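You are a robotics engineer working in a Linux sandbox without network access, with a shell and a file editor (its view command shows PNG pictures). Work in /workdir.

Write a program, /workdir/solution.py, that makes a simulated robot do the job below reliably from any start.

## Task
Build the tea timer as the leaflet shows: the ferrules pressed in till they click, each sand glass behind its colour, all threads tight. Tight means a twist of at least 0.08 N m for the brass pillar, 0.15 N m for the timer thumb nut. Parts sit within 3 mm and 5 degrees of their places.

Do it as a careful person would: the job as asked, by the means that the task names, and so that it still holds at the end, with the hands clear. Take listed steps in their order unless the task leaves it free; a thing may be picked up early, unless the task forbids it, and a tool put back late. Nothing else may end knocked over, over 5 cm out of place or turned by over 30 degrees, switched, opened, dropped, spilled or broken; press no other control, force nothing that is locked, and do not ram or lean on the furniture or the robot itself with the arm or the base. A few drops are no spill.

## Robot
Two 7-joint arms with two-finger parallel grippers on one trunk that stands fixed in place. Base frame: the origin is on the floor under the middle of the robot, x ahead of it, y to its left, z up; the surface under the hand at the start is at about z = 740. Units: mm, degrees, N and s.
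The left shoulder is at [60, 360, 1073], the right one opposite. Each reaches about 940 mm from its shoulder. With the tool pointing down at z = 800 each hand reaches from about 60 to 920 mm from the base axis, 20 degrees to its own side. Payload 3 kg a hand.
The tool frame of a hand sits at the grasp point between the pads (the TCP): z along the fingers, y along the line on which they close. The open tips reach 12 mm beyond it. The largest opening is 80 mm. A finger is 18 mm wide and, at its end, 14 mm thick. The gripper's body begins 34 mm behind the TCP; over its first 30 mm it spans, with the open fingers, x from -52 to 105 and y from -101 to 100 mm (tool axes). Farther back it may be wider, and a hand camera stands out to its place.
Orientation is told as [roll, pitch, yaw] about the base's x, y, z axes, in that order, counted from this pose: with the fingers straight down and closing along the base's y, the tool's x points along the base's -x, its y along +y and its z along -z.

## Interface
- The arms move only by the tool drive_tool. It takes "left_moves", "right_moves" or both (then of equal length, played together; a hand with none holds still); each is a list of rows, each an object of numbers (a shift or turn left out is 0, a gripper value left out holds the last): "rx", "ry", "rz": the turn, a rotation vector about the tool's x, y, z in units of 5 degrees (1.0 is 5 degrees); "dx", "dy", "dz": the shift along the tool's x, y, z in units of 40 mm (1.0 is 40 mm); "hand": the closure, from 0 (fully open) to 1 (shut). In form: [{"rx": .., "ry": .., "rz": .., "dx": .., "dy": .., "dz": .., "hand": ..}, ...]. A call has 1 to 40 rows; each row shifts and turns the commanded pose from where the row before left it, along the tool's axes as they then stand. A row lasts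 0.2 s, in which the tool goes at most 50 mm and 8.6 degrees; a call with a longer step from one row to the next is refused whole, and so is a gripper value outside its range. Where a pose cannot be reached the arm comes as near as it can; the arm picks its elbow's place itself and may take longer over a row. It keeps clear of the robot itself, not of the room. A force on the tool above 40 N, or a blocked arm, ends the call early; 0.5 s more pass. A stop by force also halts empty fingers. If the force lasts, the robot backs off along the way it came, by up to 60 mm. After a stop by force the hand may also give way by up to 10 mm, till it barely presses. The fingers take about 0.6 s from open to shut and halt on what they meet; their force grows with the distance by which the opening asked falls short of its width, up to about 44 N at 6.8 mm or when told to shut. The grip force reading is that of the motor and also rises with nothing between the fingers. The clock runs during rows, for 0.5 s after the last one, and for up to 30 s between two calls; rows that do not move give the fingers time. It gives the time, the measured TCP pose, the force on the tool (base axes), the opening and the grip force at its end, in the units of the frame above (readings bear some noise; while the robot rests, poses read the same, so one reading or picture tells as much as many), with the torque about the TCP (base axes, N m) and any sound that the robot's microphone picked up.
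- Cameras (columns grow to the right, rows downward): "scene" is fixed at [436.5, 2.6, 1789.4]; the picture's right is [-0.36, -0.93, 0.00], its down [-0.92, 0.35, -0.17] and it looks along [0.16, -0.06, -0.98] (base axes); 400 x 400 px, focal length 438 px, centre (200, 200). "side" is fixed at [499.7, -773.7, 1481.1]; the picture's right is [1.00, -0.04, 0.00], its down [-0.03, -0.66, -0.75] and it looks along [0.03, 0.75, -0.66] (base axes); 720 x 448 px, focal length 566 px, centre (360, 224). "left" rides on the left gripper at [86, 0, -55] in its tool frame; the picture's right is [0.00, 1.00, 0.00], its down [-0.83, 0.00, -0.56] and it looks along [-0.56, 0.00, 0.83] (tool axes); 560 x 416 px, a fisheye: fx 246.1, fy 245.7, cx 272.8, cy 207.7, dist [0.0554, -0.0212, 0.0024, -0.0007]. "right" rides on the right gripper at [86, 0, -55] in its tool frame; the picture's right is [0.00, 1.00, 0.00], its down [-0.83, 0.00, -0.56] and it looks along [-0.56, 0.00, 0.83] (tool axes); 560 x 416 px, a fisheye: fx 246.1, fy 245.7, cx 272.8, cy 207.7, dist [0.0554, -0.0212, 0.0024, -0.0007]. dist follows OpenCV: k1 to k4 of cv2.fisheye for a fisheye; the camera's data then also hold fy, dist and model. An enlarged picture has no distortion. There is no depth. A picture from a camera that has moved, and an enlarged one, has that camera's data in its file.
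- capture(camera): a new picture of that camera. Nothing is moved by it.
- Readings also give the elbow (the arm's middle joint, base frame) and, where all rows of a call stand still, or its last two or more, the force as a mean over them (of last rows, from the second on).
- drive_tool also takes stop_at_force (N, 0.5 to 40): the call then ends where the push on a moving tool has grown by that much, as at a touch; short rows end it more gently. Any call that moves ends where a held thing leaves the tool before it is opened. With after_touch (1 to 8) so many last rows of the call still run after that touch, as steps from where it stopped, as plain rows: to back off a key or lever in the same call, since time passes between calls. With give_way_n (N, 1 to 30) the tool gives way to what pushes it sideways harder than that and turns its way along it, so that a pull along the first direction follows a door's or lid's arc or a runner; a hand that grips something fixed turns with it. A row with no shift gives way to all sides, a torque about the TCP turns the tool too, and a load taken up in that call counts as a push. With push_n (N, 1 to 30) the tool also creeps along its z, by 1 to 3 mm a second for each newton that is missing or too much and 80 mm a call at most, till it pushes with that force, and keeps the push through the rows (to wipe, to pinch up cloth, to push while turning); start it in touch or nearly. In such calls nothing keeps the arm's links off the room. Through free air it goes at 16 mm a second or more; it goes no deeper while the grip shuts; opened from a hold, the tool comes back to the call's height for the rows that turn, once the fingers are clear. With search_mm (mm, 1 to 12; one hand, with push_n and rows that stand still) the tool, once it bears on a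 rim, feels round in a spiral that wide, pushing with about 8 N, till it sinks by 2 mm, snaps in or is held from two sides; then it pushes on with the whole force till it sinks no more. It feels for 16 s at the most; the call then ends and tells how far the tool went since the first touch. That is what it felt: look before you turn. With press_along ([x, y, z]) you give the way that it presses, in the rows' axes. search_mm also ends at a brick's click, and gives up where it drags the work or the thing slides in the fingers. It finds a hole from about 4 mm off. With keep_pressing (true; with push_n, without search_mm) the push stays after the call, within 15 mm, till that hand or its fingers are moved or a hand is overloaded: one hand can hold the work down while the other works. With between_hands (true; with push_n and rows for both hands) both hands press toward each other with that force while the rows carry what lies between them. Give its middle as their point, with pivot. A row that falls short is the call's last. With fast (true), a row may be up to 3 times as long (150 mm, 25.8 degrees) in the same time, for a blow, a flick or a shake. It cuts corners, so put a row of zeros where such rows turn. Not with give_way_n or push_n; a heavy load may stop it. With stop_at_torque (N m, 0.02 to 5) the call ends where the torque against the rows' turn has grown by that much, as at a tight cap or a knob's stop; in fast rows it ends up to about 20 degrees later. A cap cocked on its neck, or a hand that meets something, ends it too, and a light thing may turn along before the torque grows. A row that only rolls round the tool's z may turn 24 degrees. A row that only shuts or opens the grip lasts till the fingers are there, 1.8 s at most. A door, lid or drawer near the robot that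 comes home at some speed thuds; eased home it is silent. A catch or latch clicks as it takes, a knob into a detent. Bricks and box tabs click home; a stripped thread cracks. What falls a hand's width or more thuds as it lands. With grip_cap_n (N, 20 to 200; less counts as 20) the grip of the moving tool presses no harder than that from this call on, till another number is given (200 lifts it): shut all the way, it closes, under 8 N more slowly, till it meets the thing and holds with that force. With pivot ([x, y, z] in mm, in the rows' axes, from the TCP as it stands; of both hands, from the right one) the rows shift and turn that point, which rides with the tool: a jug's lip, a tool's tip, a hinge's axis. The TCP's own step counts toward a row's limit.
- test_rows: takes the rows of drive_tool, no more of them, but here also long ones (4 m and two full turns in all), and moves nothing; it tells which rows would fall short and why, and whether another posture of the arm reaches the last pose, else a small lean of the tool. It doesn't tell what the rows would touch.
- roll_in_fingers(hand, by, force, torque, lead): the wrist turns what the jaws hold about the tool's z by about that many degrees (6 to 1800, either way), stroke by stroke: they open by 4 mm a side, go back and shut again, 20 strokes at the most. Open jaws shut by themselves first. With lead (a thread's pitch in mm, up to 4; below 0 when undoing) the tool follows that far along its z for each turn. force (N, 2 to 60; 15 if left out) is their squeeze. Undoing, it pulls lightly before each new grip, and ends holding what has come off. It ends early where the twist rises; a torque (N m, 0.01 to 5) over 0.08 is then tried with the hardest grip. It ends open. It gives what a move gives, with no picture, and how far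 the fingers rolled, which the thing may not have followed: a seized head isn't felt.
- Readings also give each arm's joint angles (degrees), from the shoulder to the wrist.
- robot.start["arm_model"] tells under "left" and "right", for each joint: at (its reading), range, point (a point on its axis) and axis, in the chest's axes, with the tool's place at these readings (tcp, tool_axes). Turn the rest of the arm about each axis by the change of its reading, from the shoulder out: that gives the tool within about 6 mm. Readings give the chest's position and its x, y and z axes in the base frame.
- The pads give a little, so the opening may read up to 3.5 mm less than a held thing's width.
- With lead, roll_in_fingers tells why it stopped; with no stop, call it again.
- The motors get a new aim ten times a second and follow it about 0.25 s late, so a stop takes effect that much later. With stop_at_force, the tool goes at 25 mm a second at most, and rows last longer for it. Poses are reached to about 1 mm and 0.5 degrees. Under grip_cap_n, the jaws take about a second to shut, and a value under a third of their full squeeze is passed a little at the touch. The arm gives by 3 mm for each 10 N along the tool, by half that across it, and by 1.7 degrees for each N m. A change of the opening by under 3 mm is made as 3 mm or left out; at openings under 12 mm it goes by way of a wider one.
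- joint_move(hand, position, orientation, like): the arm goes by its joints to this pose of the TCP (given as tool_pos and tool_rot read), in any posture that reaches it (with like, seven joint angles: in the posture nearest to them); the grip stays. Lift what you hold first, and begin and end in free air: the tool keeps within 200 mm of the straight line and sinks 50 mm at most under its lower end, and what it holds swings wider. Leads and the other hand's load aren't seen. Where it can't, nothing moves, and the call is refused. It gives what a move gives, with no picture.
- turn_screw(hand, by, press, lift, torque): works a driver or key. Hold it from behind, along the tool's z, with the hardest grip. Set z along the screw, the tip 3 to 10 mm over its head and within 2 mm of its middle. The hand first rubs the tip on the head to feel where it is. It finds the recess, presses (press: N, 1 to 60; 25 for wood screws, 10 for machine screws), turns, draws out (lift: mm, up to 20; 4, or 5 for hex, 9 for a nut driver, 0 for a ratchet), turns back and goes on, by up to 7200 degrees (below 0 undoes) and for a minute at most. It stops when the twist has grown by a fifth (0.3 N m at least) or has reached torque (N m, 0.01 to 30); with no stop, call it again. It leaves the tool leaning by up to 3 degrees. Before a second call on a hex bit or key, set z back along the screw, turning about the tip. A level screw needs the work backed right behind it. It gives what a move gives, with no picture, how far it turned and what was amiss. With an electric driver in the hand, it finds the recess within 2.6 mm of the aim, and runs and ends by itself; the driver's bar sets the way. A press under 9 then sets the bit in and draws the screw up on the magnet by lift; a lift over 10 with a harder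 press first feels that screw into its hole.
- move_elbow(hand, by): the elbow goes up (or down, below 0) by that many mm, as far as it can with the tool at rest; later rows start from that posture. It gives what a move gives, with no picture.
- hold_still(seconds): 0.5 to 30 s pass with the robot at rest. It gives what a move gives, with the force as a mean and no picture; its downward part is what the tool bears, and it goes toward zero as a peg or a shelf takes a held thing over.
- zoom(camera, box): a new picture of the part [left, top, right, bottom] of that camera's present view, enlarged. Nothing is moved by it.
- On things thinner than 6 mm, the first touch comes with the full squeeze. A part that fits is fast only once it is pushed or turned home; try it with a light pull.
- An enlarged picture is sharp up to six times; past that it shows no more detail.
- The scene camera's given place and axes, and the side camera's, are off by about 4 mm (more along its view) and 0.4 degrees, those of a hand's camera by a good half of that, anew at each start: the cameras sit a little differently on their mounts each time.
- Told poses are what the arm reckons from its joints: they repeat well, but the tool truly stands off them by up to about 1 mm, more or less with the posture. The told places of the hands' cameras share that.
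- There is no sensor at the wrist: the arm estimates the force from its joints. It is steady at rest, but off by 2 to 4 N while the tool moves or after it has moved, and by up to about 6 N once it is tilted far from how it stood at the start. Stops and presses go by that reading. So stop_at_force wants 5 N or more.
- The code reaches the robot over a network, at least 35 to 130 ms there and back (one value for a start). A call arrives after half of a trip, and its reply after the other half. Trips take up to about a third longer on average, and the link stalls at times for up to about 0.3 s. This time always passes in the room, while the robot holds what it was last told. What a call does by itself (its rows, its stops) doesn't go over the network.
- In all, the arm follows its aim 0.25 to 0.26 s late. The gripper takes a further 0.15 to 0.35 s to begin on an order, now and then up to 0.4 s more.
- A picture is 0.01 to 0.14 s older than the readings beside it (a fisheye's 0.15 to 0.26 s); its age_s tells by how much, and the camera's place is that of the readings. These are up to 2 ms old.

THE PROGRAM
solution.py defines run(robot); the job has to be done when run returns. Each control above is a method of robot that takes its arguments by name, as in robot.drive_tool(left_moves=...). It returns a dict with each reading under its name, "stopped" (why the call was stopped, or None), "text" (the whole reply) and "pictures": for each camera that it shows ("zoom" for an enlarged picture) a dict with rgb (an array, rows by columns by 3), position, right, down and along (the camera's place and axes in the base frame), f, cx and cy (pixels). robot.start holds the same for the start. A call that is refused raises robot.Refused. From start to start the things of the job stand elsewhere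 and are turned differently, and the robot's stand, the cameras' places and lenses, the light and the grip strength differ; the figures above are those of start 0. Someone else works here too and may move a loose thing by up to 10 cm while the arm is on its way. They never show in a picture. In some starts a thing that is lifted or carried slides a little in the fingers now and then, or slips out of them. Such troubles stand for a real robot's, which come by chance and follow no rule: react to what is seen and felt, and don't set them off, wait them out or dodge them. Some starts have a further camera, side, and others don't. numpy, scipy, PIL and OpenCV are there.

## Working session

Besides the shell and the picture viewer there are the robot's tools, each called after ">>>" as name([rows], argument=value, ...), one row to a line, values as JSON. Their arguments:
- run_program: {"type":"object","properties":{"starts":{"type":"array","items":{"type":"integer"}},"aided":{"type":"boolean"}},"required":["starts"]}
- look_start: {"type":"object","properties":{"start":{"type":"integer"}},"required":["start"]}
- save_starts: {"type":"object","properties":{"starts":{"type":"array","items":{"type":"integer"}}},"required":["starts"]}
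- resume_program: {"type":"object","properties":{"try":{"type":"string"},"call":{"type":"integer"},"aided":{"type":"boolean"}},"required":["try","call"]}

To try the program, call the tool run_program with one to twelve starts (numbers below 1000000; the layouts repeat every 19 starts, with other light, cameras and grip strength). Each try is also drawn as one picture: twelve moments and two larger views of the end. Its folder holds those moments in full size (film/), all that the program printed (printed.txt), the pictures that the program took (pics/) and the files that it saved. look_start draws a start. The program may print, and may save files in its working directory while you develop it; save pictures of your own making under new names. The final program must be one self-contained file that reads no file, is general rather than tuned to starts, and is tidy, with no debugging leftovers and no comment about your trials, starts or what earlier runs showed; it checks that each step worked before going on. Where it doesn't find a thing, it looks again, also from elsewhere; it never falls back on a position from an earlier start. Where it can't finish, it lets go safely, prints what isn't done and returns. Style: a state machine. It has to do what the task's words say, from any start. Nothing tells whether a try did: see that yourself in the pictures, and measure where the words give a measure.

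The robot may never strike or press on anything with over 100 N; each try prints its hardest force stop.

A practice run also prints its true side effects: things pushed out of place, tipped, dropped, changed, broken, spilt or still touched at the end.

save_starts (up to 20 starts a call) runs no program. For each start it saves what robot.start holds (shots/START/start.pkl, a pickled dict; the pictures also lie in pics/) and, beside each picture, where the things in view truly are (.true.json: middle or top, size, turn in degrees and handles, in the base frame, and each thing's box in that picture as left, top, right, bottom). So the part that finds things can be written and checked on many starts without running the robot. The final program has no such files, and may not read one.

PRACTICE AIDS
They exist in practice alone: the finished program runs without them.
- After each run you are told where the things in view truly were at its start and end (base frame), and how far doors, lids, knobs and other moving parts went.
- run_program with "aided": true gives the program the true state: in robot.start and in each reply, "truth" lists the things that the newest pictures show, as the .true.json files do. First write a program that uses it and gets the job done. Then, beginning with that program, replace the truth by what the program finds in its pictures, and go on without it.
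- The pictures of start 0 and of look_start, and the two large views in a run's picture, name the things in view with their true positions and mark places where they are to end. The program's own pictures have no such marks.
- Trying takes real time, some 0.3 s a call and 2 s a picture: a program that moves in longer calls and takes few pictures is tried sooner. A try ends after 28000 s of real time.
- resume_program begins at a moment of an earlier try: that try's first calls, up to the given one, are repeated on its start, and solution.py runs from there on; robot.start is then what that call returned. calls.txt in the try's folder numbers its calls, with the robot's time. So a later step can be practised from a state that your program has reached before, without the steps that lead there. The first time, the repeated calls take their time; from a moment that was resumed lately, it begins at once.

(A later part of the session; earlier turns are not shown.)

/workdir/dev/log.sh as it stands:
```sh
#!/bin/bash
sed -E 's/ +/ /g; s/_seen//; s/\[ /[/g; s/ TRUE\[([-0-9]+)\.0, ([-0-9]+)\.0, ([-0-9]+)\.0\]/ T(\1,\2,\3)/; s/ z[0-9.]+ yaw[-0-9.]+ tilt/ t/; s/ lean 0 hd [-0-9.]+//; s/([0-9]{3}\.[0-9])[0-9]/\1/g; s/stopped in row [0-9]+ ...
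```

```bash
cd /workdir; cat src/c_kit.py
```

```text
# ---------------------------------------------------------------- the kit

def ring(radius, step=30.0):
    return radius * about_z(np.arange(0, 360, step))[:, :, 0]


def surface(size, low, high, at=(0.0, 0.0)):
    """Points on an upright cylinder (size = radius) or in a box (half sides)."""
    if np.isscalar(size):
        levels = np.linspace(low, high, 2 + int(high - low) // 12)
        points = (ring(size) + np.multiply.outer(levels, UP)[:, None]).reshape(-1, 3)
    else:
        points = grid(*[np.linspace(-s, s, 2 + int(s / 5.5)) for s in size], np.arange(high, low + 5, -12.0))
    return points + [*at, 0.0]


@dataclass
class Kind:
    solids: list            # how it looks as it is laid out
    points: np.ndarray      # the room that it takes
    count: int = 1
    rest: float = TABLE     # the height of its origin as it is laid out
    period: float = 0.0     # the turn after which it looks the same; 0 if it is round
    grip: float = 0.0       # the height above its foot at which it is held; 0 if it is not a part
    width: float = 0.0      # its width there
    squeeze: float = 200.0  # the most that the fingers may press it with
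    whole: list = None      # how it looks in the open, if that differs
    held: list = None       # how it looks in the hand, if that differs
    sunk: list = None       # how it looks in its slot, if that differs
    core: np.ndarray = None  # points that lie well inside its material
    bore: tuple = None      # the height of its hollow end, the hollow's radius and the rim's
    stand: str = None       # what it is laid out on, if not on the table
    likely: float = 0.42    # the least contrast at which it counts as seen from above

    def __post_init__(self):
        self.whole = self.whole or self.solids
        self.held = self.held or self.whole
        self.sunk = self.sunk or self.solids
        self.height = self.points[:, 2].max()
        self.slender = self.height > 50
        self.range = max(30, self.height / 2)  # how far from where it is thought to be a stray one is sought


def sand_glass(colour):
    cap = Solid(colour, 9.8, 69.8, 88.7)
    return Kind([cap], surface(10, 0, 90), rest=746, grip=82, width=19.6, squeeze=20, stand="holder",
                whole=[cap, Solid(colour, 9.8, 1.3, 20.2)],
                held=[cap, Solid(colour, 9.8, 1.3, 20.2, edges="low sides")],
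                core=grid([0.0], [0.0], [7, 14, 76, 83]))


SLOT_LINE = 6.0
DOTS = [Solid(colour, 9, 22, 22, (u, -25))
        for colour, u in (("green", -37), ("yellow", 0), ("red", 37))]
DOT_PLACES = np.array([dot.middle for dot in DOTS])
STUDS = np.array([[-78, SLOT_LINE, 0.0], [78, SLOT_LINE, 0.0]])
NUT_SKIRT = Solid("brass", 7.5, 0.3, 3, edges="low")

# In the order in which they are looked for: the plainest first.
KINDS = {
    "base": Kind(DOTS + [Solid("slate", (98, 40), 1, 22)],
                 np.vstack([surface((98, 40), 0, 22)] + [surface(3, 22, 32, s[:2]) for s in STUDS]),
                 period=360, likely=0.33),
    "bar": Kind([Solid("walnut", (94.6, 18), 1, 14)], surface((95, 18), 0, 15),
                period=180, grip=13, width=35.8, core=grid([-86, -45, 45, 86], [-8.0, 8.0], [7.5])),
    "pillar": Kind([Solid("brass", 6.55, 20, 60, edges="sides"),
                    Solid("brass", 9, 0.5, 12, edges="low"),
                    Solid("brass", 9, 76, 82, edges="high"),
                    Solid("brass", 8.5, 75, 81, edges="sides"),
                    Solid("brass", 2.85, 92, 107, edges="high sides")],
                   np.vstack([surface(9, 0, 82), surface(3, 82, 108)]),
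                   count=2, rest=750, grip=81, width=17.5, stand="board", likely=0.4,
                   core=grid([0.0], [0.0], [6, 22, 60, 78])),
    "ferrule": Kind([Solid("brass", 13, 0, 18, edges="low high"),
                     Solid("brass", 12.6, 1, 17, edges="sides")],
                    surface(13.5, 0, 18), count=3, grip=20.5, width=26,
                    sunk=[Solid("brass", 13, 0, 18, edges="high"),
                          Solid("brass", 12.6, 8, 17, edges="sides")],
                    core=surface(7, 9, 9)[:12:3], bore=(18, 10.5, 12)),
    "green glass": sand_glass("green"),
    "red glass": sand_glass("red"),
    "yellow glass": sand_glass("yellow"),
    "nut": Kind([Solid("brass", 10.7, 5, 16.2)], surface(11, 0, 17), count=2, grip=16, width=21.2,
                whole=[Solid("brass", 10.7, 5, 16.2), NUT_SKIRT],
                held=[Solid("brass", 10.7, 5, 16.2, edges="high"), NUT_SKIRT],
                core=surface(6, 10, 10)[:12:3], bore=(0, 2.6, 5.8)),
    "board": Kind([Solid("beech", (70, 35), 0, 10)], surface((70, 35), 0, 14), period=180, likely=0.3),
    "holder": Kind([Solid("beech", (85, 30), 0, 24)], surface((85, 30), 0, 24), period=180, likely=0.3),
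    "leaflet": Kind([Solid("paper", (164, 210), 0, 0.5)],
                    grid(np.arange(-164, 165, 14.0), np.arange(-230, 231, 14.0), [8.0]), rest=873, likely=0.25),
}
LEAFLET_LEAN = 54.0


@dataclass(eq=False)
class Thing:
    name: str
    place: np.ndarray
    axes: np.ndarray
    unsure: bool = False    # it may lie anyhow, and wants a look from all round
    examined: bool = False  # its pose comes from such a look

    @property
    def kind(self):
        return KINDS[self.name]

    @property
    def yaw(self):
        return heading(self.axes[:, 0])

    @property
    def lean(self):
        return math.degrees(math.acos(np.clip(self.axes[2, 2], -1, 1)))

    @property
    def fallen(self):
        return bool(self.kind.grip) and not self.kind.period and self.lean > 20

    @property
    def middle(self):
        return self.to_room(self.kind.height / 2 * UP)

    def to_room(self, points):
        return points @ self.axes.T + self.place

    def points(self):
        return self.to_room(self.kind.points)

    def turned_over(self):
        """The same thing with its ends swapped, and its thickest piece where it was."""
        span = 2 * self.kind.whole[0].middle[2] if self.kind.bore else self.kind.height
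        return Thing(self.name, self.to_room(span * UP), self.axes * [-1, 1, -1])

    def contains(self, points):
        """Which of the points lie in it, or too near it to be the middle of another part."""
        local, body = (points - self.place) @ self.axes, self.kind.solids[-1]
        if np.isscalar(body.size):
            inside = np.hypot(local[:, 0], local[:, 1]) < self.kind.width / 2 + 4
            return inside & (local[:, 2] > -4) & (local[:, 2] < self.kind.height + (4 if self.fallen else 14))
        inside = (np.abs(local[:, :2]) < body.size).all(1)
        high = np.where(points[:, 2] > TABLE + 40, 50, 20) if self.name == "leaflet" else body.high
        return inside & (local[:, 2] > -20) & (local[:, 2] < high)


@dataclass(eq=False)
class Step:
    """One part to be fitted. The heights are those of the part's foot."""
    name: str
    along: float         # its slot's place along the base
    entry: float         # where it meets the rim or the stud's tip
    landed: float        # where it rests once it has been put in
    home: float          # where it ends
    torque: float = 0.0  # the twist that it is screwed to
    done: bool = False

    def on(self, base, height=None):
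        slot = base.to_room(np.array([self.along, SLOT_LINE, 0.0]))
        return Thing(self.name, at_height(slot, self.home if height is None else height), base.axes)


def leaflet_steps():
    ends = STUDS[:, 0]
    return ([Step("pillar", u, 772, 766, 762, torque=0.16) for u in ends]
            + [Step("ferrule", dot.at[0], 762, 756.5, 755) for dot in DOTS]
            + [Step(dot.material + " glass", dot.at[0], 773, 759, 759) for dot in DOTS]
            + [Step("bar", 0, 870, 844, 844)]
            + [Step("nut", u, 870, 865, 859, torque=0.25) for u in ends])


# ---------------------------------------------------------------- finding things

def laid_out(views, name):
    """Likely poses of things of one kind that stand as they were laid out, best first."""
    kind = KINDS[name]
    if name == "leaflet":
        spots = grid(np.arange(760, 1150, 10.0), np.arange(-400, 400, 20.0), [kind.rest])
        poses = about_z(np.arange(-32, 33, 4.0)) @ turn([0, -LEAFLET_LEAN, 0])
        return search(views, kind.solids, spots, poses, 1, 0, margin=10)
    pitch = 7.0 if kind.period == 180 else 3.5
    spots = grid(*[np.arange(low, high, pitch) for low, high in WORK_AREA.T], [kind.rest])
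    poses = about_z(np.arange(0, kind.period or 1, 6.0))
    if kind.period:
        found = search(views, kind.solids, spots, poses, 3, 70, margin=5.0)
    else:
        found = search(views, kind.solids, spots, poses, kind.count + 6, 18)
    doubt = [5, 5, 0, 0, 0, 4 if kind.period else 0]
    return [fit(views, kind.solids, place, axes, doubt, 6)[:2] + (score,) for place, axes, score in found]


def attitudes(kind, pitch=15):
    """The axes in which a fallen part may have come to rest, about `pitch` apart."""
    if kind.period:
        leans = [(lean, 30) for lean in range(-40, 41, 10)]
    else:
        leans = [(lean, 1 + int(525 / pitch * math.sin(math.radians(lean)))) for lean in range(0, 181, pitch)]
    return np.concatenate([about_z(np.arange(count) * (kind.period or 360) / count) @ turn([0, lean, 0])
                           for lean, count in leans])


def vacant(points, name, others):
    """Which of the points can be the middle of such a part. The bar alone may lie across other parts."""
    free = np.ones(len(points), bool)
    for thing in others:
        if name != "bar" or not thing.kind.grip:
            free &= ~thing.contains(points)
    return free


def lying_anyhow(views, name, spots, poses, others, spacing, margin):
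    """Likely poses of a part that lies on one of the spots, clear of the others; best first."""
    kind, key = KINDS[name], KINDS[name].whole[0]
    spots = np.vstack([some[likeness(views, key.material, some, 2) > 0.55]
                       for some in np.array_split(spots, 1 + len(spots) // 50000)])
    spots = spots[vacant(spots, name, others)]
    places, axes = [np.zeros((0, 3))], [np.zeros((0, 3, 3))]
    for pose in poses:
        tried = spots - pose @ key.middle
        tried = tried[tried[:, 2] + (kind.points @ pose[2]).min() > TABLE - 6]
        tried = tried[likeness(views, key.material, tried[:, None] + kind.core @ pose.T, 2).mean(1) > 0.6]
        places.append(tried)
        axes.append(np.broadcast_to(pose, (len(tried), 3, 3)))
    places, axes = np.concatenate(places), np.concatenate(axes)
    some = np.random.default_rng(0).permutation(len(places))[:12000]
    return best_poses(views, kind.whole, places[some], axes[some], 8, spacing, margin)


def stand_under(name, things):
    """The board or the holder, from the row of parts on it, if they all still stand there; as `laid_out` gives it."""
    row = np.array([thing.place for thing in things if thing.kind.stand == name and not thing.examined])
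    if len(row) < sum(kind.count for kind in KINDS.values() if kind.stand == name):
        return []
    span = max((a - b for a, b in itertools.combinations(row, 2)), key=np.linalg.norm)
    return [(at_height(row.mean(0), TABLE), about_z(heading(span)), 1.0)] if np.linalg.norm(span) < 125 else []


def find_things(views, wanted, known, fitted, shunned):
    """Up to wanted[name] things of each kind, at the places of the `known` ones if they are still there.

    `fitted(base)` gives the parts that are on the base; `shunned` are spots at which nothing was found.
    """
    things = []

    def missing(name):
        return wanted[name] > sum(thing.name == name for thing in things)

    def taken():
        return things + [part for thing in things if thing.name == "base" for part in fitted(thing)]

    def trust(place, score):
        return score - 0.15 * sum(apart(place, spot) < 20 for spot in shunned)

    def free(name, place):
        rivals = [t for t in taken() if t.name != KINDS[name].stand and t.kind.stand != name]
        return all(np.linalg.norm((t.points() - place)[:, :2], axis=1).min() > 14 for t in rivals)

    nudges = grid([-3, 0, 3], [-3, 0, 3], [0.0])
    for thing in known:
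        if missing(thing.name) and thing.name not in ("leaflet", "bar"):  # these two are always sought anew
            score = contrast(views, thing.kind.solids, thing.place + nudges, thing.axes, (3.5,)).max()
            if thing.unsure or score > thing.kind.likely:
                things.append(thing)
    for name, kind in KINDS.items():
        if missing(name):
            stand = name in ("board", "holder") and stand_under(name, things)
            for place, axes, score in stand or laid_out(views, name):
                if missing(name) and trust(place, score) > kind.likely and free(name, place):
                    things.append(Thing(name, place, axes))
    things += [thing for thing in known if missing(thing.name) and not thing.kind.grip and thing.name != "base"]
    for thing in things:
        if known and thing not in known and thing.kind.grip and not thing.kind.period:
            stands = [t for t in things if t.name == thing.kind.stand]
            thing.unsure = not any(stand.contains(thing.place[None] - 3 * UP) for stand in stands)
    for name, kind in KINDS.items():
        if kind.grip and missing(name):
            pitch = 7.0 if kind.period else 5.0
            spots = grid(*[np.arange(low, high, pitch) for low, high in WORK_AREA.T], np.arange(747, 885, pitch))
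            poses = np.eye(3)[None] if kind.bore else attitudes(kind)
            found = {Thing(name, place, axes, unsure=True): score
                     for place, axes, score in lying_anyhow(views, name, spots, poses, taken(), 25, 4.0)}
            likely = [thing for thing, score in found.items() if trust(thing.middle, score) > 0.15]
            if likely:  # a long part rather lies low than stays propped up
                things.append(max(likely, key=lambda t: trust(t.middle, found[t]) - 0.004 * kind.slender * t.middle[2]))
    return things


def base_seen(view, guess):
    """The base as the view shows it near `guess`, by its dots; or None."""
    place, axes, score = max((fit([view], DOTS, guess.place, guess.axes, [5, 5, 0, 0, 0, 3], reach)
                              for reach in (3, 9)), key=lambda result: result[2])
    return Thing("base", place, axes) if score > 0.35 else None


def glasses_seen(view, base):
    """Whether the view shows the glasses' caps where they are if the base has not been moved."""
    caps = [contrast([view], step.on(base).kind.solids, step.on(base).place[None], base.axes, (3.0,))[0]
            for step in leaflet_steps() if step.name.endswith("glass")]
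    return sorted(caps)[1] > 0.2


def standing_seen(view, guess):
    """The loose part as the view shows it near `guess`; or None."""
    kind, turns = guess.kind, bool(guess.kind.period)
    if guess.examined:
        place, axes, score = fit([view], kind.whole, guess.place, guess.axes, [1, 1, 0.5, 0, 0, turns], 3)
        return Thing(guess.name, place, axes, examined=True) if score > 0.25 else None
    steps = np.arange(-16, 17, 2.0)
    poses = about_z(np.arange(-8, 9, 2.0) if turns else np.zeros(1)) @ guess.axes
    for place, axes, _ in search([view], kind.solids, guess.place + grid(steps, steps, [0.0]), poses, 1, 0, 2.0):
        place, axes, score = fit([view], kind.solids, place, axes, [3, 3, 0.7, 0, 0, 2 * turns], 3)
        if score > 0.4:
            return Thing(guess.name, place, axes)
    return None


def held_seen(view, guess):
    """The part in the hand as its camera shows it; or None. One view tells depth badly, so it may only slide down."""
    kind, tool = guess.kind, view.hand[1]
    doubt = [0.8, 0.6, 1.5, 0.5, 2, 0.5 * bool(kind.period)]
    fits = [fit([view], kind.held, guess.place - slide * UP, guess.axes, doubt, 3, tool, kind.grip)
            for slide in (0, 4, 8, 12)]
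    place, axes, score = max(fits, key=lambda result: result[2] + 0.2 * (result is fits[0]))
    return Thing(guess.name, place, axes) if score > 0.3 else None


def sunk_seen(views, step, base):
    """The part in the step's slot, at the height at which the views show it; or None."""
    kind = KINDS[step.name]
    doubt = [0.4, 0.4, 4, 0.5, 0.5, 0.3 * bool(kind.period)]
    place, axes, score = max((fit(views, kind.sunk, step.on(base, height).place, base.axes, doubt, 3)
                              for height in np.arange(step.home, step.entry + 4, 4.0)),
                             key=lambda result: result[2])
    return Thing(step.name, place, axes) if score > 0.35 else None


def hollows_up(view, thing):
    """Whether it is the bar, lying upside down: the view then shows the rims of the hollows for the glasses."""
    middles = np.array([[[dot.at[0], 0, thing.kind.height]] for dot in DOTS])
    inner, outer = (view.tones_at(thing.to_room(middles + ring(radius, 10)))[..., 0] for radius in (9.5, 14))
    return thing.name == "bar" and np.median(outer - inner) > 0.12


def hollow_end(views, thing):
    """Above 0 if the views show the part's hollow at the end where it should be; below 0 if at the other.

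    Brass that mirrors brass looks redder than the rim round it.
    """
    height, radius, rim = thing.kind.bore
    hollow = np.vstack([ring(radius * share, 10) for share in (0.25, 0.5, 0.75)])
    evidence = 0.0
    for view, end in itertools.product(views, (0.0, thing.kind.height)):
        facing = unit(view.eye - thing.to_room(end * UP)) @ thing.axes[:, 2] * (1 if end else -1)
        inner, outer = (thing.to_room(points + end * UP) for points in (hollow, ring(rim, 10)))
        if facing > 0.3 and likeness([view], "brass", outer).mean() > 0.5:
            inner, outer = (view.tones_at(points)[:, 2] for points in (inner, outer))
            redder = np.clip(np.percentile(inner, 80) - np.median(outer), 0, 0.16) - 0.08
            evidence += facing * redder * (1 if end == height else -1)
    return evidence


def sand_end(views, thing):
    """Above 0 if the views show a glass's sand, which is tinted like its caps, next to its foot."""
    evidence = 0.0
    for view in views:
        if abs(unit(view.eye - thing.middle) @ thing.axes[:, 2]) < 0.5:
            cap, low, high = (np.median(view.tones_at(thing.to_room(surface(2, z - 2, z + 2))), 0)[1:]
                              for z in (10, 27, 63))
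            evidence += (low - high) @ unit(cap - high)
    return evidence


def upside_down(views, thing):
    """Whether a fitted outline has the part's ends mixed up."""
    if thing.name == "pillar":
        return False
    evidence = hollow_end(views, thing) if thing.kind.bore else sand_end(views, thing) if thing.kind.slender else 0
    return evidence < 0 if evidence else thing.lean > 90


def examine_views(views, guess, others):
    """The part that close views from all round show near `guess`, in whatever pose; or None."""
    def fitted(name, place, axes, reach):
        kind = KINDS[name]
        doubt = [3, 3, 3, 10, 10, 5 * bool(kind.period)]
        place, axes, score = fit(views, kind.whole, place, axes, doubt, reach, axes, kind.height / 2)
        thing = Thing(name, place, axes)
        return score * vacant(thing.middle[None], name, others)[0], thing

    steps = np.arange(-guess.kind.range, guess.kind.range + 1, 3.0)
    spots, fits = guess.middle + grid(steps, steps, steps), []
    for name in [name for name, kind in KINDS.items() if kind.bore] if guess.kind.bore else [guess.name]:
        found = lying_anyhow(views, name, spots, attitudes(KINDS[name]), others, 3, 2.5)
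        fits += [fitted(name, place, axes, 5) for place, axes, _ in found + [(guess.place, guess.axes, 0)]]
    best = max(fits, key=lambda result: result[0])[1]
    if best.kind.bore:  # a stubby part looks much the same in many attitudes
        fits += [fitted(best.name, best.middle - best.kind.height / 2 * axes[:, 2], axes, 3)
                 for axes in attitudes(best.kind, 45)]
    score, best = max(fits, key=lambda result: result[0])
    if score < (0.25 if guess.kind.slender else 0.35):
        return None
    if upside_down(views, best):
        over = best.turned_over()
        other_score, over = fitted(over.name, over.place, over.axes, 2)
        best = over if other_score > score - 0.12 else best
    middle = best.middle
    if not best.kind.period:
        best.axes = turn(best.lean * (best.lean > 5) * unit(np.cross(UP, best.axes[:, 2]) + 1e-9))
    best.place = middle - best.kind.height / 2 * best.axes[:, 2]
    clearance = best.points()[:, 2].min() - TABLE
    best.place[2] -= clearance * (clearance < 3)
    best.examined = True
    return best


def calibrate(views, base):
    """Finds a hand camera's mounting error from views of the base's dots.

    Returns the mount, the base and the remaining error in mm.
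    """
    marks = []
    for view in views:
        place, axes, _ = fit([view], DOTS, base.place, base.axes, [6, 6, 0, 0, 0, 4], 9)
        for dot in DOTS:
            spot, _, score = fit([view], [dot], place, axes, [3, 3, 0, 0, 0, 0], 2)
            if score > 0.4:
                marks.append((view, dot.middle, view.project(spot + axes @ dot.middle)))

    def moved(x):
        return Thing("base", base.place + [x[6], x[7], 0], about_z(x[8]) @ base.axes)

    def errors(x):
        result, shifted = [], moved(x)
        for view, local, pixel in marks:
            spot = shifted.to_room(local)
            miss = view.remount(x[:6]).project(spot) - pixel
            result += list(miss * np.linalg.norm(spot - view.eye) / view.f)
        return np.r_[result, x[:3] * 0.12, x[3:6] * 1.2]

    if len(marks) < 2 * len(views):
        return None, base, math.inf
    x = least_squares(errors, np.zeros(9), loss="soft_l1", f_scale=0.3).x
    return x[:6], moved(x), math.sqrt(np.mean(errors(x)[:-6] ** 2))
```

```bash
cd /workdir; cat src/d_arm.py; sed -n 205,230p runs/031_start8/calls.txt | cut -c1-400; ls runs/031_start8
```

```text
# ---------------------------------------------------------------- the arms

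CLEAR_HEIGHT = 915.0  # at this height of the TCP, the upright hand passes over everything


class Trouble(Exception):
    """A step did not go as planned."""


def tool_axes(angles):
    return Rotation.from_euler("xyz", angles, degrees=True).as_matrix() @ TOOL_DOWN


def tool_angles(axes, yaw):
    """Roll, pitch and yaw of the tool, with the yaw counted on from the given one."""
    angles = Rotation.from_matrix(axes @ TOOL_DOWN).as_euler("xyz", degrees=True)
    angles[2] = yaw + wrap(angles[2] - yaw)
    return angles


def rows_between(start, end, step, swing):
    """Rows from one pose (place and angles) to another, of at most `step` mm and `swing` degrees."""
    count = max(1, math.ceil(np.linalg.norm(end[0] - start[0]) / step),
                math.ceil(np.abs(end[1] - start[1]).sum() / swing))
    path = zip(np.linspace(start[0], end[0], count + 1), tool_axes(np.linspace(start[1], end[1], count + 1)))
    values = [np.r_[(p1 - p0) @ r0 / 40, turn_vector(r0.T @ r1) / 5] for (p0, r0), (p1, r1) in itertools.pairwise(path)]
    return [dict(zip(("dx", "dy", "dz", "rx", "ry", "rz"), row.tolist())) for row in values]


def closure(opening):
    return 1 - min(opening, 80) / 80


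class Arm:
    """One arm with its gripper and camera. Each move is reckoned from the measured pose."""

    def __init__(self, robot, side):
        self.robot, self.side = robot, side
        self.sign = 1 if side == "left" else -1
        start = robot.start
        self.shoulder = (np.array(start["chest position"])
                         + np.array(start["arm_model"][side]["point"][1]) @ np.array(start["chest axes"]))
        self.posture = list(start[side + "_joint angles"])
        self.mount, self.calibrated, self.white = np.zeros(6), False, None
        self.clicks, self.shut = 0, False
        self.setbacks = []  # the places and yaws that have not got the present step done
        self.read(start)
        self.aim, self.aim_angles = self.place, self.angles
        self.lens = Camera(start["pictures"][side])
        self.lens.eye = (self.lens.eye - self.place) @ self.axes
        self.lens.axes = self.lens.axes @ self.axes

    def read(self, reply):
        self.place = np.array(reply[self.side + "_tool_pos"], float)
        self.axes = tool_axes(reply[self.side + "_tool_rot"])
        wrist = reply[self.side + "_joint angles"][6]
        self.angles = tool_angles(self.axes, heading(self.place - self.shoulder) + self.sign * wrist)
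        self.gap = reply[self.side + "_finger_gap"]
        self.clicks += sum(line.startswith("heard") and ("snap" in line or "click" in line)
                           for line in reply["text"].splitlines())
        return reply

    @property
    def holds(self):
        return self.shut and self.gap > 3

    def drive(self, rows, **options):
        """Plays rows; returns why they were stopped, or None."""
        for first in range(0, len(rows), 40):
            reply = self.robot.drive_tool(**{self.side + "_moves": rows[first:first + 40]}, **options)
            stopped = self.read(reply)["stopped"]
            if stopped and "left the tool" in stopped:
                raise Trouble(f"the part slipped out of the {self.side} hand")
            if stopped:
                return stopped
        return None

    def move(self, place, angles=None, step=35.0, opening=None, **options):
        """Goes in a straight line; returns why it was stopped, or None."""
        self.aim = np.array(place, float)
        self.aim_angles = self.aim_angles if angles is None else np.array(angles, float)
        rows = rows_between((self.place, self.angles), (self.aim, self.aim_angles), step, 8)
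        if opening is not None:
            rows[0]["hand"], self.shut = closure(opening), False
        return self.drive(rows, **options)

    def arrives(self, place, angles=None, **options):
        """A move through free air; returns whether the arm could go all the way."""
        for _ in range(2):
            stopped = self.move(place, angles, **options)
            if stopped:
                raise Trouble(f"the {self.side} arm was stopped: {stopped}")
            if np.linalg.norm(self.place - place) < 5:
                return True
        return False

    def go(self, place, angles=None, **options):
        """A move that has to arrive. High up, an arm that has wound itself to its limits goes by its joints."""
        if not self.arrives(place, angles, **options):
            if min(self.place[2], place[2]) < CLEAR_HEIGHT - 5:
                raise Trouble(f"the {self.side} arm did not arrive")
            self.read(self.robot.joint_move(hand=self.side, position=self.aim.tolist(),
                                            orientation=wrap(self.aim_angles).tolist(), like=self.posture))
            self.aim_angles = self.angles

    def rise(self, height, step=35.0):
        """Goes straight up to a height, if it is lower; above everything, as far as the arm can."""
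        if self.place[2] < height - 3 and not self.arrives(at_height(self.place, height), self.angles, step=step):
            if self.place[2] < CLEAR_HEIGHT - 5:
                raise Trouble(f"the {self.side} arm cannot rise")

    def travel(self, place, angles, opening=None):
        """Goes up to the height of `place` first, then across."""
        self.rise(place[2])
        self.go(place, angles, opening=opening)

    def lower(self, place, angles=None):
        """A move near other things, which ends at a touch."""
        if self.move(place, angles, step=5, stop_at_force=9):
            self.go(place, angles, step=3, stop_at_force=7)

    def feel_down(self, height, force=6.0, step=1.5):
        """Sinks slowly to a height; returns whether something stopped it."""
        return bool(self.move(at_height(self.aim, height), step=step, stop_at_force=force))

    def land(self, height):
        """Sinks till the hand is stopped at about this height, or twice at the same greater one."""
        before = math.inf
        while height + 1.5 < self.place[2] < before - 1:
            before = self.place[2]
            self.feel_down(height - 3)

    def reaches(self, *poses):
        """Whether the arm can go through these poses (place and angles) from where it is."""
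        path = itertools.pairwise([(self.place, self.angles), *poses])
        rows = [row for start, end in path for row in rows_between(start, end, 200, 45)]
        return "every row is in reach" in self.robot.test_rows(**{self.side + "_moves": rows})["text"]

    def fingers(self, opening, squeeze=200.0):
        self.shut = opening == 0
        self.drive([{"hand": closure(opening)}, {}], grip_cap_n=squeeze)

    def roll(self, angle, torque):
        """Screws by strokes; returns how far the fingers rolled, and whether the twist was reached."""
        reply = self.read(self.robot.roll_in_fingers(hand=self.side, by=angle, force=20, torque=torque,
                                                     lead=math.copysign(1, angle)))
        self.shut, self.aim, self.aim_angles = False, self.place, self.angles
        return reply["fingers rolled"], "torque asked" in (reply["stopped"] or "")

    def twist(self, torque):
        """Turns on by a short stroke with the hardest grip; returns whether the twist was reached."""
        opening, angles = self.gap, self.angles
        self.fingers(0)
        stopped = self.drive([{"rz": 0.3}] * 24, stop_at_torque=torque)
        self.fingers(opening)
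        self.move(self.place, angles)
        return "torque grew" in (stopped or "")

    def look(self, points=None, margin=0.0):
        """The hand camera's whole picture, or an enlarged one of these points."""
        self.drive([{}])
        if points is None:
            picture = self.robot.capture(camera=self.side)["pictures"][self.side]
        else:
            local = (points - self.place) @ self.axes
            pixels = self.lens.project(local)
            extra = (margin * self.lens.f[0] / np.linalg.norm(local - self.lens.eye, axis=1))[:, None]
            low, high = (pixels - extra).min(0), (pixels + extra).max(0)
            half = np.clip((high - low).max() / 2, 46, self.lens.size.min() / 2 - 1)
            middle = np.clip((low + high) / 2, half + 0.5, self.lens.size - half - 0.5)
            box = np.r_[middle - half, middle + half].tolist()
            picture = self.robot.zoom(camera=self.side, box=box)["pictures"]["zoom"]
        view = View(picture, self.white, (self.place, self.axes, self.gap)).remount(self.mount)
        self.white = view.white
        return view

    def look_round(self, points, margin, tour, stand_off=0.0):
        """Looks at the points from each height and wrist angle of the tour."""
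        middle, views = points.mean(0), []
        for height, wrist in tour:
            yaw = heading(middle - self.shoulder) + self.sign * wrist
            out = (middle - stand_off * about_z(yaw)[:, 0] - self.shoulder) * [1, 1, 0]
            spot = self.shoulder + unit(out) * np.clip(np.linalg.norm(out), 350, 750)
            angles = [0, 0, heading(out) + self.sign * np.clip(self.sign * (yaw - heading(out)), -185, 100)]
            self.travel(at_height(spot, max(height, CLEAR_HEIGHT)), angles, opening=80)
            if height < CLEAR_HEIGHT:
                self.lower(at_height(spot, height))
            views.append(self.look(points, margin))
        return views

    def park(self):
        self.rise(CLEAR_HEIGHT + 30)
        self.go([420, 520 * self.sign, 1030], [0, 0, 0])
205 386.6 s drive_tool
206 387.3 s drive_tool
207 387.4 s capture
208 391.2 s drive_tool
209 401.1 s drive_tool
210 402.7 s drive_tool
211 402.8 s zoom
212 403.6 s drive_tool
213 406.1 s drive_tool
214 410.2 s drive_tool
215 411.1 s drive_tool
216 411.1 s zoom
217 413.6 s drive_tool
218 415.7 s drive_tool
219 416.8 s drive_tool
220 418.8 s drive_tool
221 420.9 s drive_tool
222 422.4 s test_rows
223 423.2 s drive_tool
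224 428.8 s drive_tool
225 435.8 s drive_tool
226 437.1 s drive_tool
227 438.8 s drive_tool
228 440.0 s drive_tool
229 443.0 s drive_tool
230 443.8 s drive_tool
calls.txt
film
film.png
log.txt
pics
printed.txt
solution.py
views.pkl
```

```bash
cd /workdir; grep -l "passed its limit" runs/0{23,24,30,31}*/log.txt | head -40; for r in runs/0{23,24,30,31}*; do dev/log.sh $(basename $r) | grep "passed its limit" | sed "s|^|$(basename $r) |" | cut -c1-170; done; cat src/z_debug.py
```

```text
runs/023_start100/log.txt
runs/023_start101/log.txt
runs/023_start102/log.txt
runs/023_start104/log.txt
runs/023_start105/log.txt
runs/023_start106/log.txt
runs/024_start108/log.txt
runs/024_start110/log.txt
runs/024_start113/log.txt
runs/024_start114/log.txt
runs/024_start119/log.txt
runs/030_start117/log.txt
runs/030_start118/log.txt
runs/030_start120/log.txt
runs/030_start122/log.txt
runs/031_start8/log.txt
023_start100  #226 566 drive p[740.5, -108.1, 785.6] F[0.5, 1.1, 3.0] gap 0.0 the force on the tool passed its limit at 40 N ['heard: snap']
023_start100  #314 717 drive p[705.4, -97.2, 785.2] F[0.6, 1.0, 6.0] gap 0.0 the force on the tool passed its limit at 43 N ['heard: snap']
023_start100  #355 786 drive p[669.4, -88.0, 785.4] F[0.2, 0.6, 2.3] gap 0.0 the force on the tool passed its limit at 43 N ['heard: snap']
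023_start101  #225 556 drive p[718.7, -74.3, 785.6] F[0.0, -0.4, 2.8] gap 9.9 the force on the tool passed its limit at 41 N ['heard: snap']
023_start101  #265 634 drive p[727.1, -37.9, 785.8] F[-1.9, 3.2, 5.5] gap 9.9 the force on the tool passed its limit at 40 N ['heard: snap']
023_start102  #230 577 drive p[634.5, 76.0, 785.6] F[1.5, 1.3, 1.3] gap 9.7 the force on the tool passed its limit at 40 N ['heard: snap']
023_start104  #282 664 drive p[432.3, 95.4, 785.6] F[-3.8, -2.7, 3.3] gap 7.4 the force on the tool passed its limit at 42 N ['heard: snap']
023_start105  #232 581 drive p[690.1, 32.1, 785.8] F[2.7, -0.2, 4.0] gap 10.1 the force on the tool passed its limit at 44 N ['heard: snap']
023_start105  #271 644 drive p[726.5, 25.4, 786.1] F[1.2, -1.0, 0.7] gap 7.9 the force on the tool passed its limit at 43 N ['heard: snap']
023_start106  #235 604 drive p[454.1, -81.9, 785.2] F[-0.9, 1.7, 0.4] gap 3.7 the force on the tool passed its limit at 43 N ['heard: snap']
024_start108  #232 566 drive p[683.5, 52.5, 785.4] F[1.1, -0.5, 4.7] gap 0.5 the force on the tool passed its limit at 42 N ['heard: snap']
024_start110  #188 517 drive p[464.9, -2.9, 785.5] F[0.9, 0.4, 0.3] gap 10.0 the force on the tool passed its limit at 40 N ['heard: snap']
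024_start110  #362 795 drive p[617.5, -300.5, 752.6] F[1.0, -0.8, -0.5] gap 35.6 the force on the tool passed its limit at 40 N 
024_start113  #244 590 drive p[703.2, -185.9, 784.0] F[-2.5, -0.5, 4.3] gap 0.0 the force on the tool passed its limit at 40 N ['heard: snap']
024_start113  #284 654 drive p[737.4, -170.2, 783.7] F[-1.8, 1.0, 0.6] gap 0.0 the force on the tool passed its limit at 41 N ['heard: snap']
024_start114  #236 581 drive p[479.7, -172.7, 786.2] F[0.6, -1.6, 1.3] gap 0.0 the force on the tool passed its limit at 40 N ['heard: snap']
024_start114  #275 641 drive p[453.1, -147.2, 786.0] F[0.2, -1.2, 1.2] gap 0.0 the force on the tool passed its limit at 41 N ['heard: snap']
024_start119  #226 582 drive p[745.2, -104.9, 786.7] F[0.2, -2.3, 2.5] gap 0.4 the force on the tool passed its limit at 41 N 
024_start119  #228 584 drive p[745.2, -103.9, 785.2] F[-1.3, -3.4, 5.4] gap 0.0 the force on the tool passed its limit at 42 N ['heard: snap']
024_start119  #311 722 drive p[684.6, -62.6, 785.1] F[-0.7, -2.0, 2.4] gap 9.6 the force on the tool passed its limit at 40 N ['heard: snap']
030_start117  #320 888 drive p[603.3, -35.6, 785.3] F[0.5, 0.5, 2.8] gap 0.0 the force on the tool passed its limit at 40 N ['heard: snap']
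030_start118  #188 572 drive p[660.0, -122.4, 785.5] F[1.7, -0.4, 2.6] gap 8.3 the force on the tool passed its limit at 42 N ['heard: snap']
030_start118  #227 636 drive p[669.4, -157.0, 785.2] F[1.1, -0.5, 0.8] gap 1.4 the force on the tool passed its limit at 41 N ['heard: snap']
030_start120  #267 643 drive p[726.2, -36.8, 786.0] F[-0.9, -0.6, 2.5] gap 6.0 the force on the tool passed its limit at 42 N ['heard: snap']
030_start122  #235 602 drive p[653.4, 112.1, 785.0] F[0.3, 0.6, 5.2] gap 9.9 the force on the tool passed its limit at 41 N ['heard: snap']
031_start8  #219 417 drive p[420.3, -61.1, 752.8] F[-1.2, 0.7, 0.3] gap 35.7 the force on the tool passed its limit at 40 N 


# ---- development only
import pickle as _pk, sys as _sys, os as _os, traceback as _tb, builtins as _bi, resource as _rs, time as _tm
np.set_printoptions(precision=2, suppress=True, linewidth=200)
_D = dict(views=[], t=0, truth=[], b=None, n=0, fits=[], surveys=[])
_LOG = open('log.txt', 'w')
def _log(*a): _bi.print(*a, file=_LOG, flush=True)
def print(*a):
    _log('>>', *a)
    if 'fitted' not in str(a[0]): _bi.print(f"#{_D['n']}", str(a[0])[:70])
def _tname(t):
    n = t['name'].split(); return n[0] + ' glass' if n[-1] == 'glass' else n[-1]
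def _true(name, place):
    ts = [t for t in _D['truth'] if _tname(t) == name]
    return min(ts, key=lambda t: apart(t['centre'], place)) if ts else None
def _near(name, place):
    t = _true(name, place)
    return f" TRUE{t['centre']} z{t['foot_top_z'][0]} yaw{t['yaw']} tilt{t['tilt']}" if t else ''
def _why(r):
    s = r.get('stopped') or ''
    for k, v in (('changed by as much', 'TOUCH'), ('torque asked', 'TIGHT'), ('torque grew', 'TWIST')):
        if k in s: return v + ' ' + ' '.join(s.split()[2:4]) * (v == 'TOUCH')
    return s[:140]
class _Spy:
    def __init__(s, r): s._r = r
    def __getattr__(s, k):
        v = getattr(s._r, k)
        if k in ('start', 'Refused'): return v
        def call(**kw):
            r = v(**kw); _D['n'] += 1
            _D['t'] = r.get('time', _D['t'])
            if r.get('pictures'): _D['truth'] = r.get('truth') or []
            side = kw.get('hand') or ('left' if 'left_moves' in kw else 'right')
            heard = [l for l in r['text'].splitlines() if l.startswith('heard')]
            if k == 'test_rows':
                if 'every row is in reach' not in r['text']: _log('      test_rows:', r['text'][:200].replace('\n', ' '))
            elif side + '_tool_pos' in r and (r.get('stopped') or heard or k == 'roll_in_fingers'):
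                _log(f"      #{_D['n']} {_D['t']:.0f} {k[:5]} p{r[side+'_tool_pos']} F{r[side+'_ft_force']} gap {r[side+'_finger_gap']} {r.get('fingers rolled','')} {_why(r)} {heard or ''}")
            elif heard: _log('      ', k, heard)
            return r
        return call
_fit = fit
def fit(views, solids, place, axes, doubt, reach=4.0, frame=np.eye(3), about=0.0):
    r = _fit(views, solids, place, axes, doubt, reach, frame, about)
    _D['fits'].append(r[2])
    return r
_look = Arm.look
def _lk(self, points=None, margin=0.0):
    v = _look(self, points, margin); b = _D['b']; _D['fits'] = []
    _D['views'].append(dict(n=_D['n'], caller=_sys._getframe(1).f_code.co_name, state=_D.get('state'), side=self.side, mount=self.mount, truth=_D['truth'],
        step=b.step and (b.step.name, b.step.along), hold=b.hold and (b.hold.foot, b.hold.axes), hand=v.hand, white=v.white,
        things=[(t.name, t.place.copy(), t.axes.copy(), t.unsure, t.examined) for t in (b.others() if b.base else [])],
        stray=b.stray and (b.stray.name, b.stray.place.copy(), b.stray.axes.copy()), target=b.plan and (b.plan.thing.name, b.plan.thing.place.copy(), b.plan.thing.axes.copy()),
        pic=dict(f=v.f[0], fy=v.f[1], cx=v.centre[0], cy=v.centre[1], model='fisheye' if v.dist is not None else None, dist=v.dist,
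                 position=v.told[0], right=v.told[1][0], down=v.told[1][1], along=v.told[1][2])))
    return v
Arm.look = _lk
def _sc(): return ' sc%.2f' % max(_D['fits'], default=0)
def _desc(t): return 'None' if t is None else f"{t.name} mid{t.middle} z{t.place[2]:.1f} lean {t.lean:.0f} hd {heading(t.axes[:, 0 if t.kind.period else 2]):.1f}" + _near(t.name, t.middle)
def _fn(name, after):
    f = globals()[name]
    def g(*a):
        r = f(*a); _log(f"   #{_D['n']} {name}: {after(r, *a)}"); return r
    globals()[name] = g
_fn('calibrate', lambda r, v, b: f"{r[0]} rms {r[2]:.2f} {r[1].place[:2]} {r[1].yaw:.1f}" + _near('base', b.place))
_fn('base_seen', lambda r, v, g: (f"{r.place[:2]} {r.yaw:.2f}" if r else 'None') + _sc() + _near('base', g.place)[:40])
_fn('glasses_seen', lambda r, v, b: f"{r} {[round(float(contrast([v], s.on(b).kind.solids, s.on(b).place[None], b.axes, (3.0,))[0]), 2) for s in leaflet_steps()[5:8]]}")
_fn('standing_seen', lambda r, v, g: _desc(r) + _sc())
_fn('sunk_seen', lambda r, v, s, b: _desc(r) + _sc())
_fn('examine_views', lambda r, v, g, o: _desc(r) + _sc() + (' way %.3f' % (hollow_end(v, r) if r.kind.bore else sand_end(v, r)) if r and r.name not in ('bar', 'pillar') else '') + ('' if r else _near(g.name, g.place)))
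_fn('held_seen', lambda r, v, g: (f"foot {(g.place - v.hand[0]) @ v.hand[1]} -> {(r.place - v.hand[0]) @ v.hand[1]} turn {turn_vector(r.axes @ g.axes.T) @ v.hand[1]} gap {v.hand[2]} mid{r.middle}" if r else 'None') + ' sc%s' % np.array(_D['fits'][-4:]) + _near(g.name, g.place))
def _hol(view, thing):
    middles = np.array([[[dot.at[0], 0, thing.kind.height]] for dot in DOTS])
    inner, outer = (view.tones_at(thing.to_room(middles + ring(radius, 10)))[..., 0] for radius in (9.5, 14))
    return np.median(outer - inner)
_hu = hollows_up
def hollows_up(v, t):
    r = _hu(v, t)
    if t.name == 'bar': _log(f"   #{_D['n']} hollows {r} {_hol(v, t):.3f} white {v.white}")
    return r
def _wrap(name, after):
    f = getattr(Builder, name)
    def g(self, *a):
        if name.upper() in State.__members__: _D['state'] = name
        c = _tm.process_time()
        r = f(self, *a)
        s = after(self, r, *a)
        if s is not None: _log(f"   #{_D['n']} {_D['t']:.0f}s {name}: {s}" + (' cpu%.0f' % (_tm.process_time() - c) if _tm.process_time() - c > 5 else ''))
        return r
    setattr(Builder, name, g)
_wrap('survey', lambda b, r: ' '.join(f"{t.name[:5]}({t.place[0]:.0f},{t.place[1]:.0f}{',%.0f,l%.0f?' % (t.middle[2], t.lean) if t.unsure else ''})" for t in [b.base] + b.loose))
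_wrap('choose', lambda b, r: r.name if r is not State.FIND else f"{b.step.name} {b.step.along} {b.plan.thing.name if b.plan.thing.name != b.step.name else ''} {b.plan.arm.side} cost {b.plan.cost:.0f} angles {b.plan.angles} open {b.plan.opening:.0f}")
_wrap('bring', lambda b, r, part, yaw: f"miss {((b.held().place - part.place) @ b.arm.axes)} off {((b.held().place - b.step.on(b.base).place) @ about_z(yaw))[:2]} lean {b.held().lean:.1f}")
_wrap('lift', lambda b, r: f"{b.arm.side} cost {b.plan.cost:.0f} at {b.plan.place} {b.plan.angles} gap {b.arm.gap}" if _D['state'] == 'rescue' else None)
_wrap('set_down', lambda b, r: f"{b.loose[-1].place} {b.arm.angles}")
_wrap('calibrate', lambda b, r: r.name)
_wrap('insert', lambda b, r: r.name)
_wrap('inspect', lambda b, r: r.name + ' ' + b.plan.arm.side)
for _n in ('find', 'grasp', 'screw', 'press', 'move_base', 'align', 'turn_over', 'recover', 'examine', 'rescue', 'finish'): _wrap(_n, lambda b, r: None)
def run(robot):
    b = _D['b'] = Builder(_Spy(robot))
    _log(_os.getcwd())
    if '_setup' in globals(): _setup(b)
    try:
        b.run()
    except Exception:
        _log(_tb.format_exc()); raise
    finally:
        _pk.dump(_D['views'], open('views.pkl', 'wb'))
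        print('END t=%.0f undone %d surveys %d mem %dMB' % (_D['t'], sum(not s.done for s in b.steps), b.surveys, _rs.getrusage(0).ru_maxrss / 1024))
```

```bash
cd /workdir; dev/log.sh 031_start7 | grep -v survey: | cut -c1-200; dev/log.sh 031_start14 | grep -E "hollows|>>" | cut -c1-200;  dev/log.sh 031_start45 | grep -E "hollows|>>" | cut -c1-200
```

```text
/workdir/runs/031_start7
 #49 calibrate: [-1.45 -2.32 2.21 -0.03 0.08 0.01] rms 0.15 [630.4 75.84] -85.6 T(630,76,756) t0
 #76 calibrate: [0.53 -2.83 0.29 -0.02 0.03 0.02] rms 0.16 [630.6 76.29] -85.4 T(630,76,756) t0
 #76 124s calibrate: CHOOSE
 #76 124s choose: bar 0 right cost 0 angles [0. 0. -16.55] open 50
 #80 base: [630.2 75.81] -85.77 sc0.84 T(630,76,756) z740.0 yaw-86.
 #85 standing: bar mid[433.2 -16.58 747.6] z740.1 T(433,-17,747) t0 sc0.93
 #85 hollows False 0.037 white [5.18 0.18 0.06]
>> find flipped=False
 #103 200 drive p[442.8, -118.5, 752.0] F[0.2, -1.1, 0.0] gap 35.7 TOUCH row 31 
 #105 203s set_down: [420. -80. 740.] [0.1 -0.1 -59.9]
 #105 203s choose: EXAMINE
 #119 examine_views: bar mid[420.0 -80.78 748.0] z740.5 sc0.80
 #119 226s choose: bar 0 right cost 0 angles [-0.06 0.11 120.0] open 50
 #122 base: [630.2 75.85] -85.77 sc0.80
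 #126 standing: bar mid[420.7 -81.07 748.1] z740.6 sc0.82
 #126 hollows True 0.754 white [5.18 0.18 0.06]
>> find flipped=True
 #145 304 drive p[396.9, -41.0, 752.6] F[0.1, -1.5, -0.5] gap 35.4 TOUCH row 31 
 #147 307s set_down: [420. -80. 740.] [0. -0.1 -239.9]
 #147 307s choose: EXAMINE
 #161 examine_views: bar mid[419.3 -79.67 747.9] z740.4 T(419,-79,747) t0 sc0.79
 #161 331s choose: bar 0 right cost 0 angles [0.25 0.23 120.0] open 50
 #164 base: [630.4 75.79] -85.74 sc0.85 T(630,76,756) z740.0 yaw-86.
 #168 standing: bar mid[419.7 -80.26 747.9] z740.4 T(419,-79,747) t0 sc0.79
 #168 hollows False 0.022 white [5.18 0.18 0.06]
>> find flipped=False
 #176 364 drive p[420.5, -59.4, 812.5] F[0.8, 1.6, 1.9] gap 0.0 the held thing left the tool; the commanded pose is now the measured one 
>> align: the part slipped out of the right hand
 #203 402s calibrate: CHOOSE
 #203 402s choose: bar 0 right cost 3 angles [0. 0. 114.3] open 50
 #206 base: [630.3 75.94] -85.74 sc0.90 T(630,76,756) z740.0 yaw-86.
 #210 standing: bar mid[420.6 -60. 747.5] z740.1 T(420,-59,747) t0 sc0.78
 #210 hollows False 0.013 white [5.18 0.18 0.06]
>> find flipped=False
 #219 447 drive p[407.1, -37.1, 753.3] F[1.2, 0.8, 0.7] gap 35.7 TOUCH row 30 
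 #221 450s set_down: [420. -60. 740.] [0.1 -0.1 119.9]
>> TEST OK
 #221 450s choose: FINISH
>> the tea timer is built
>> END t=460 undone 0 surveys 2 mem 244MB
 #83 hollows False 0.012 white [5.25 0.15 0.05]
>> find flipped=False
 #124 hollows True 0.467 white [5.25 0.15 0.05]
>> find flipped=True
 #165 hollows False 0.022 white [5.25 0.15 0.05]
>> find flipped=False
>> TEST OK
>> the tea timer is built
>> END t=376 undone 0 surveys 1 mem 229MB
 #83 hollows False 0.042 white [5.19 0.18 0.1 ]
>> find flipped=False
>> turn_over: the part slipped out of the left hand
 #121 hollows False 0.036 white [5.17 0.16 0.09]
>> find flipped=False
>> TEST OK
>> the tea timer is built
>> END t=254 undone 0 surveys 2 mem 242MB
```

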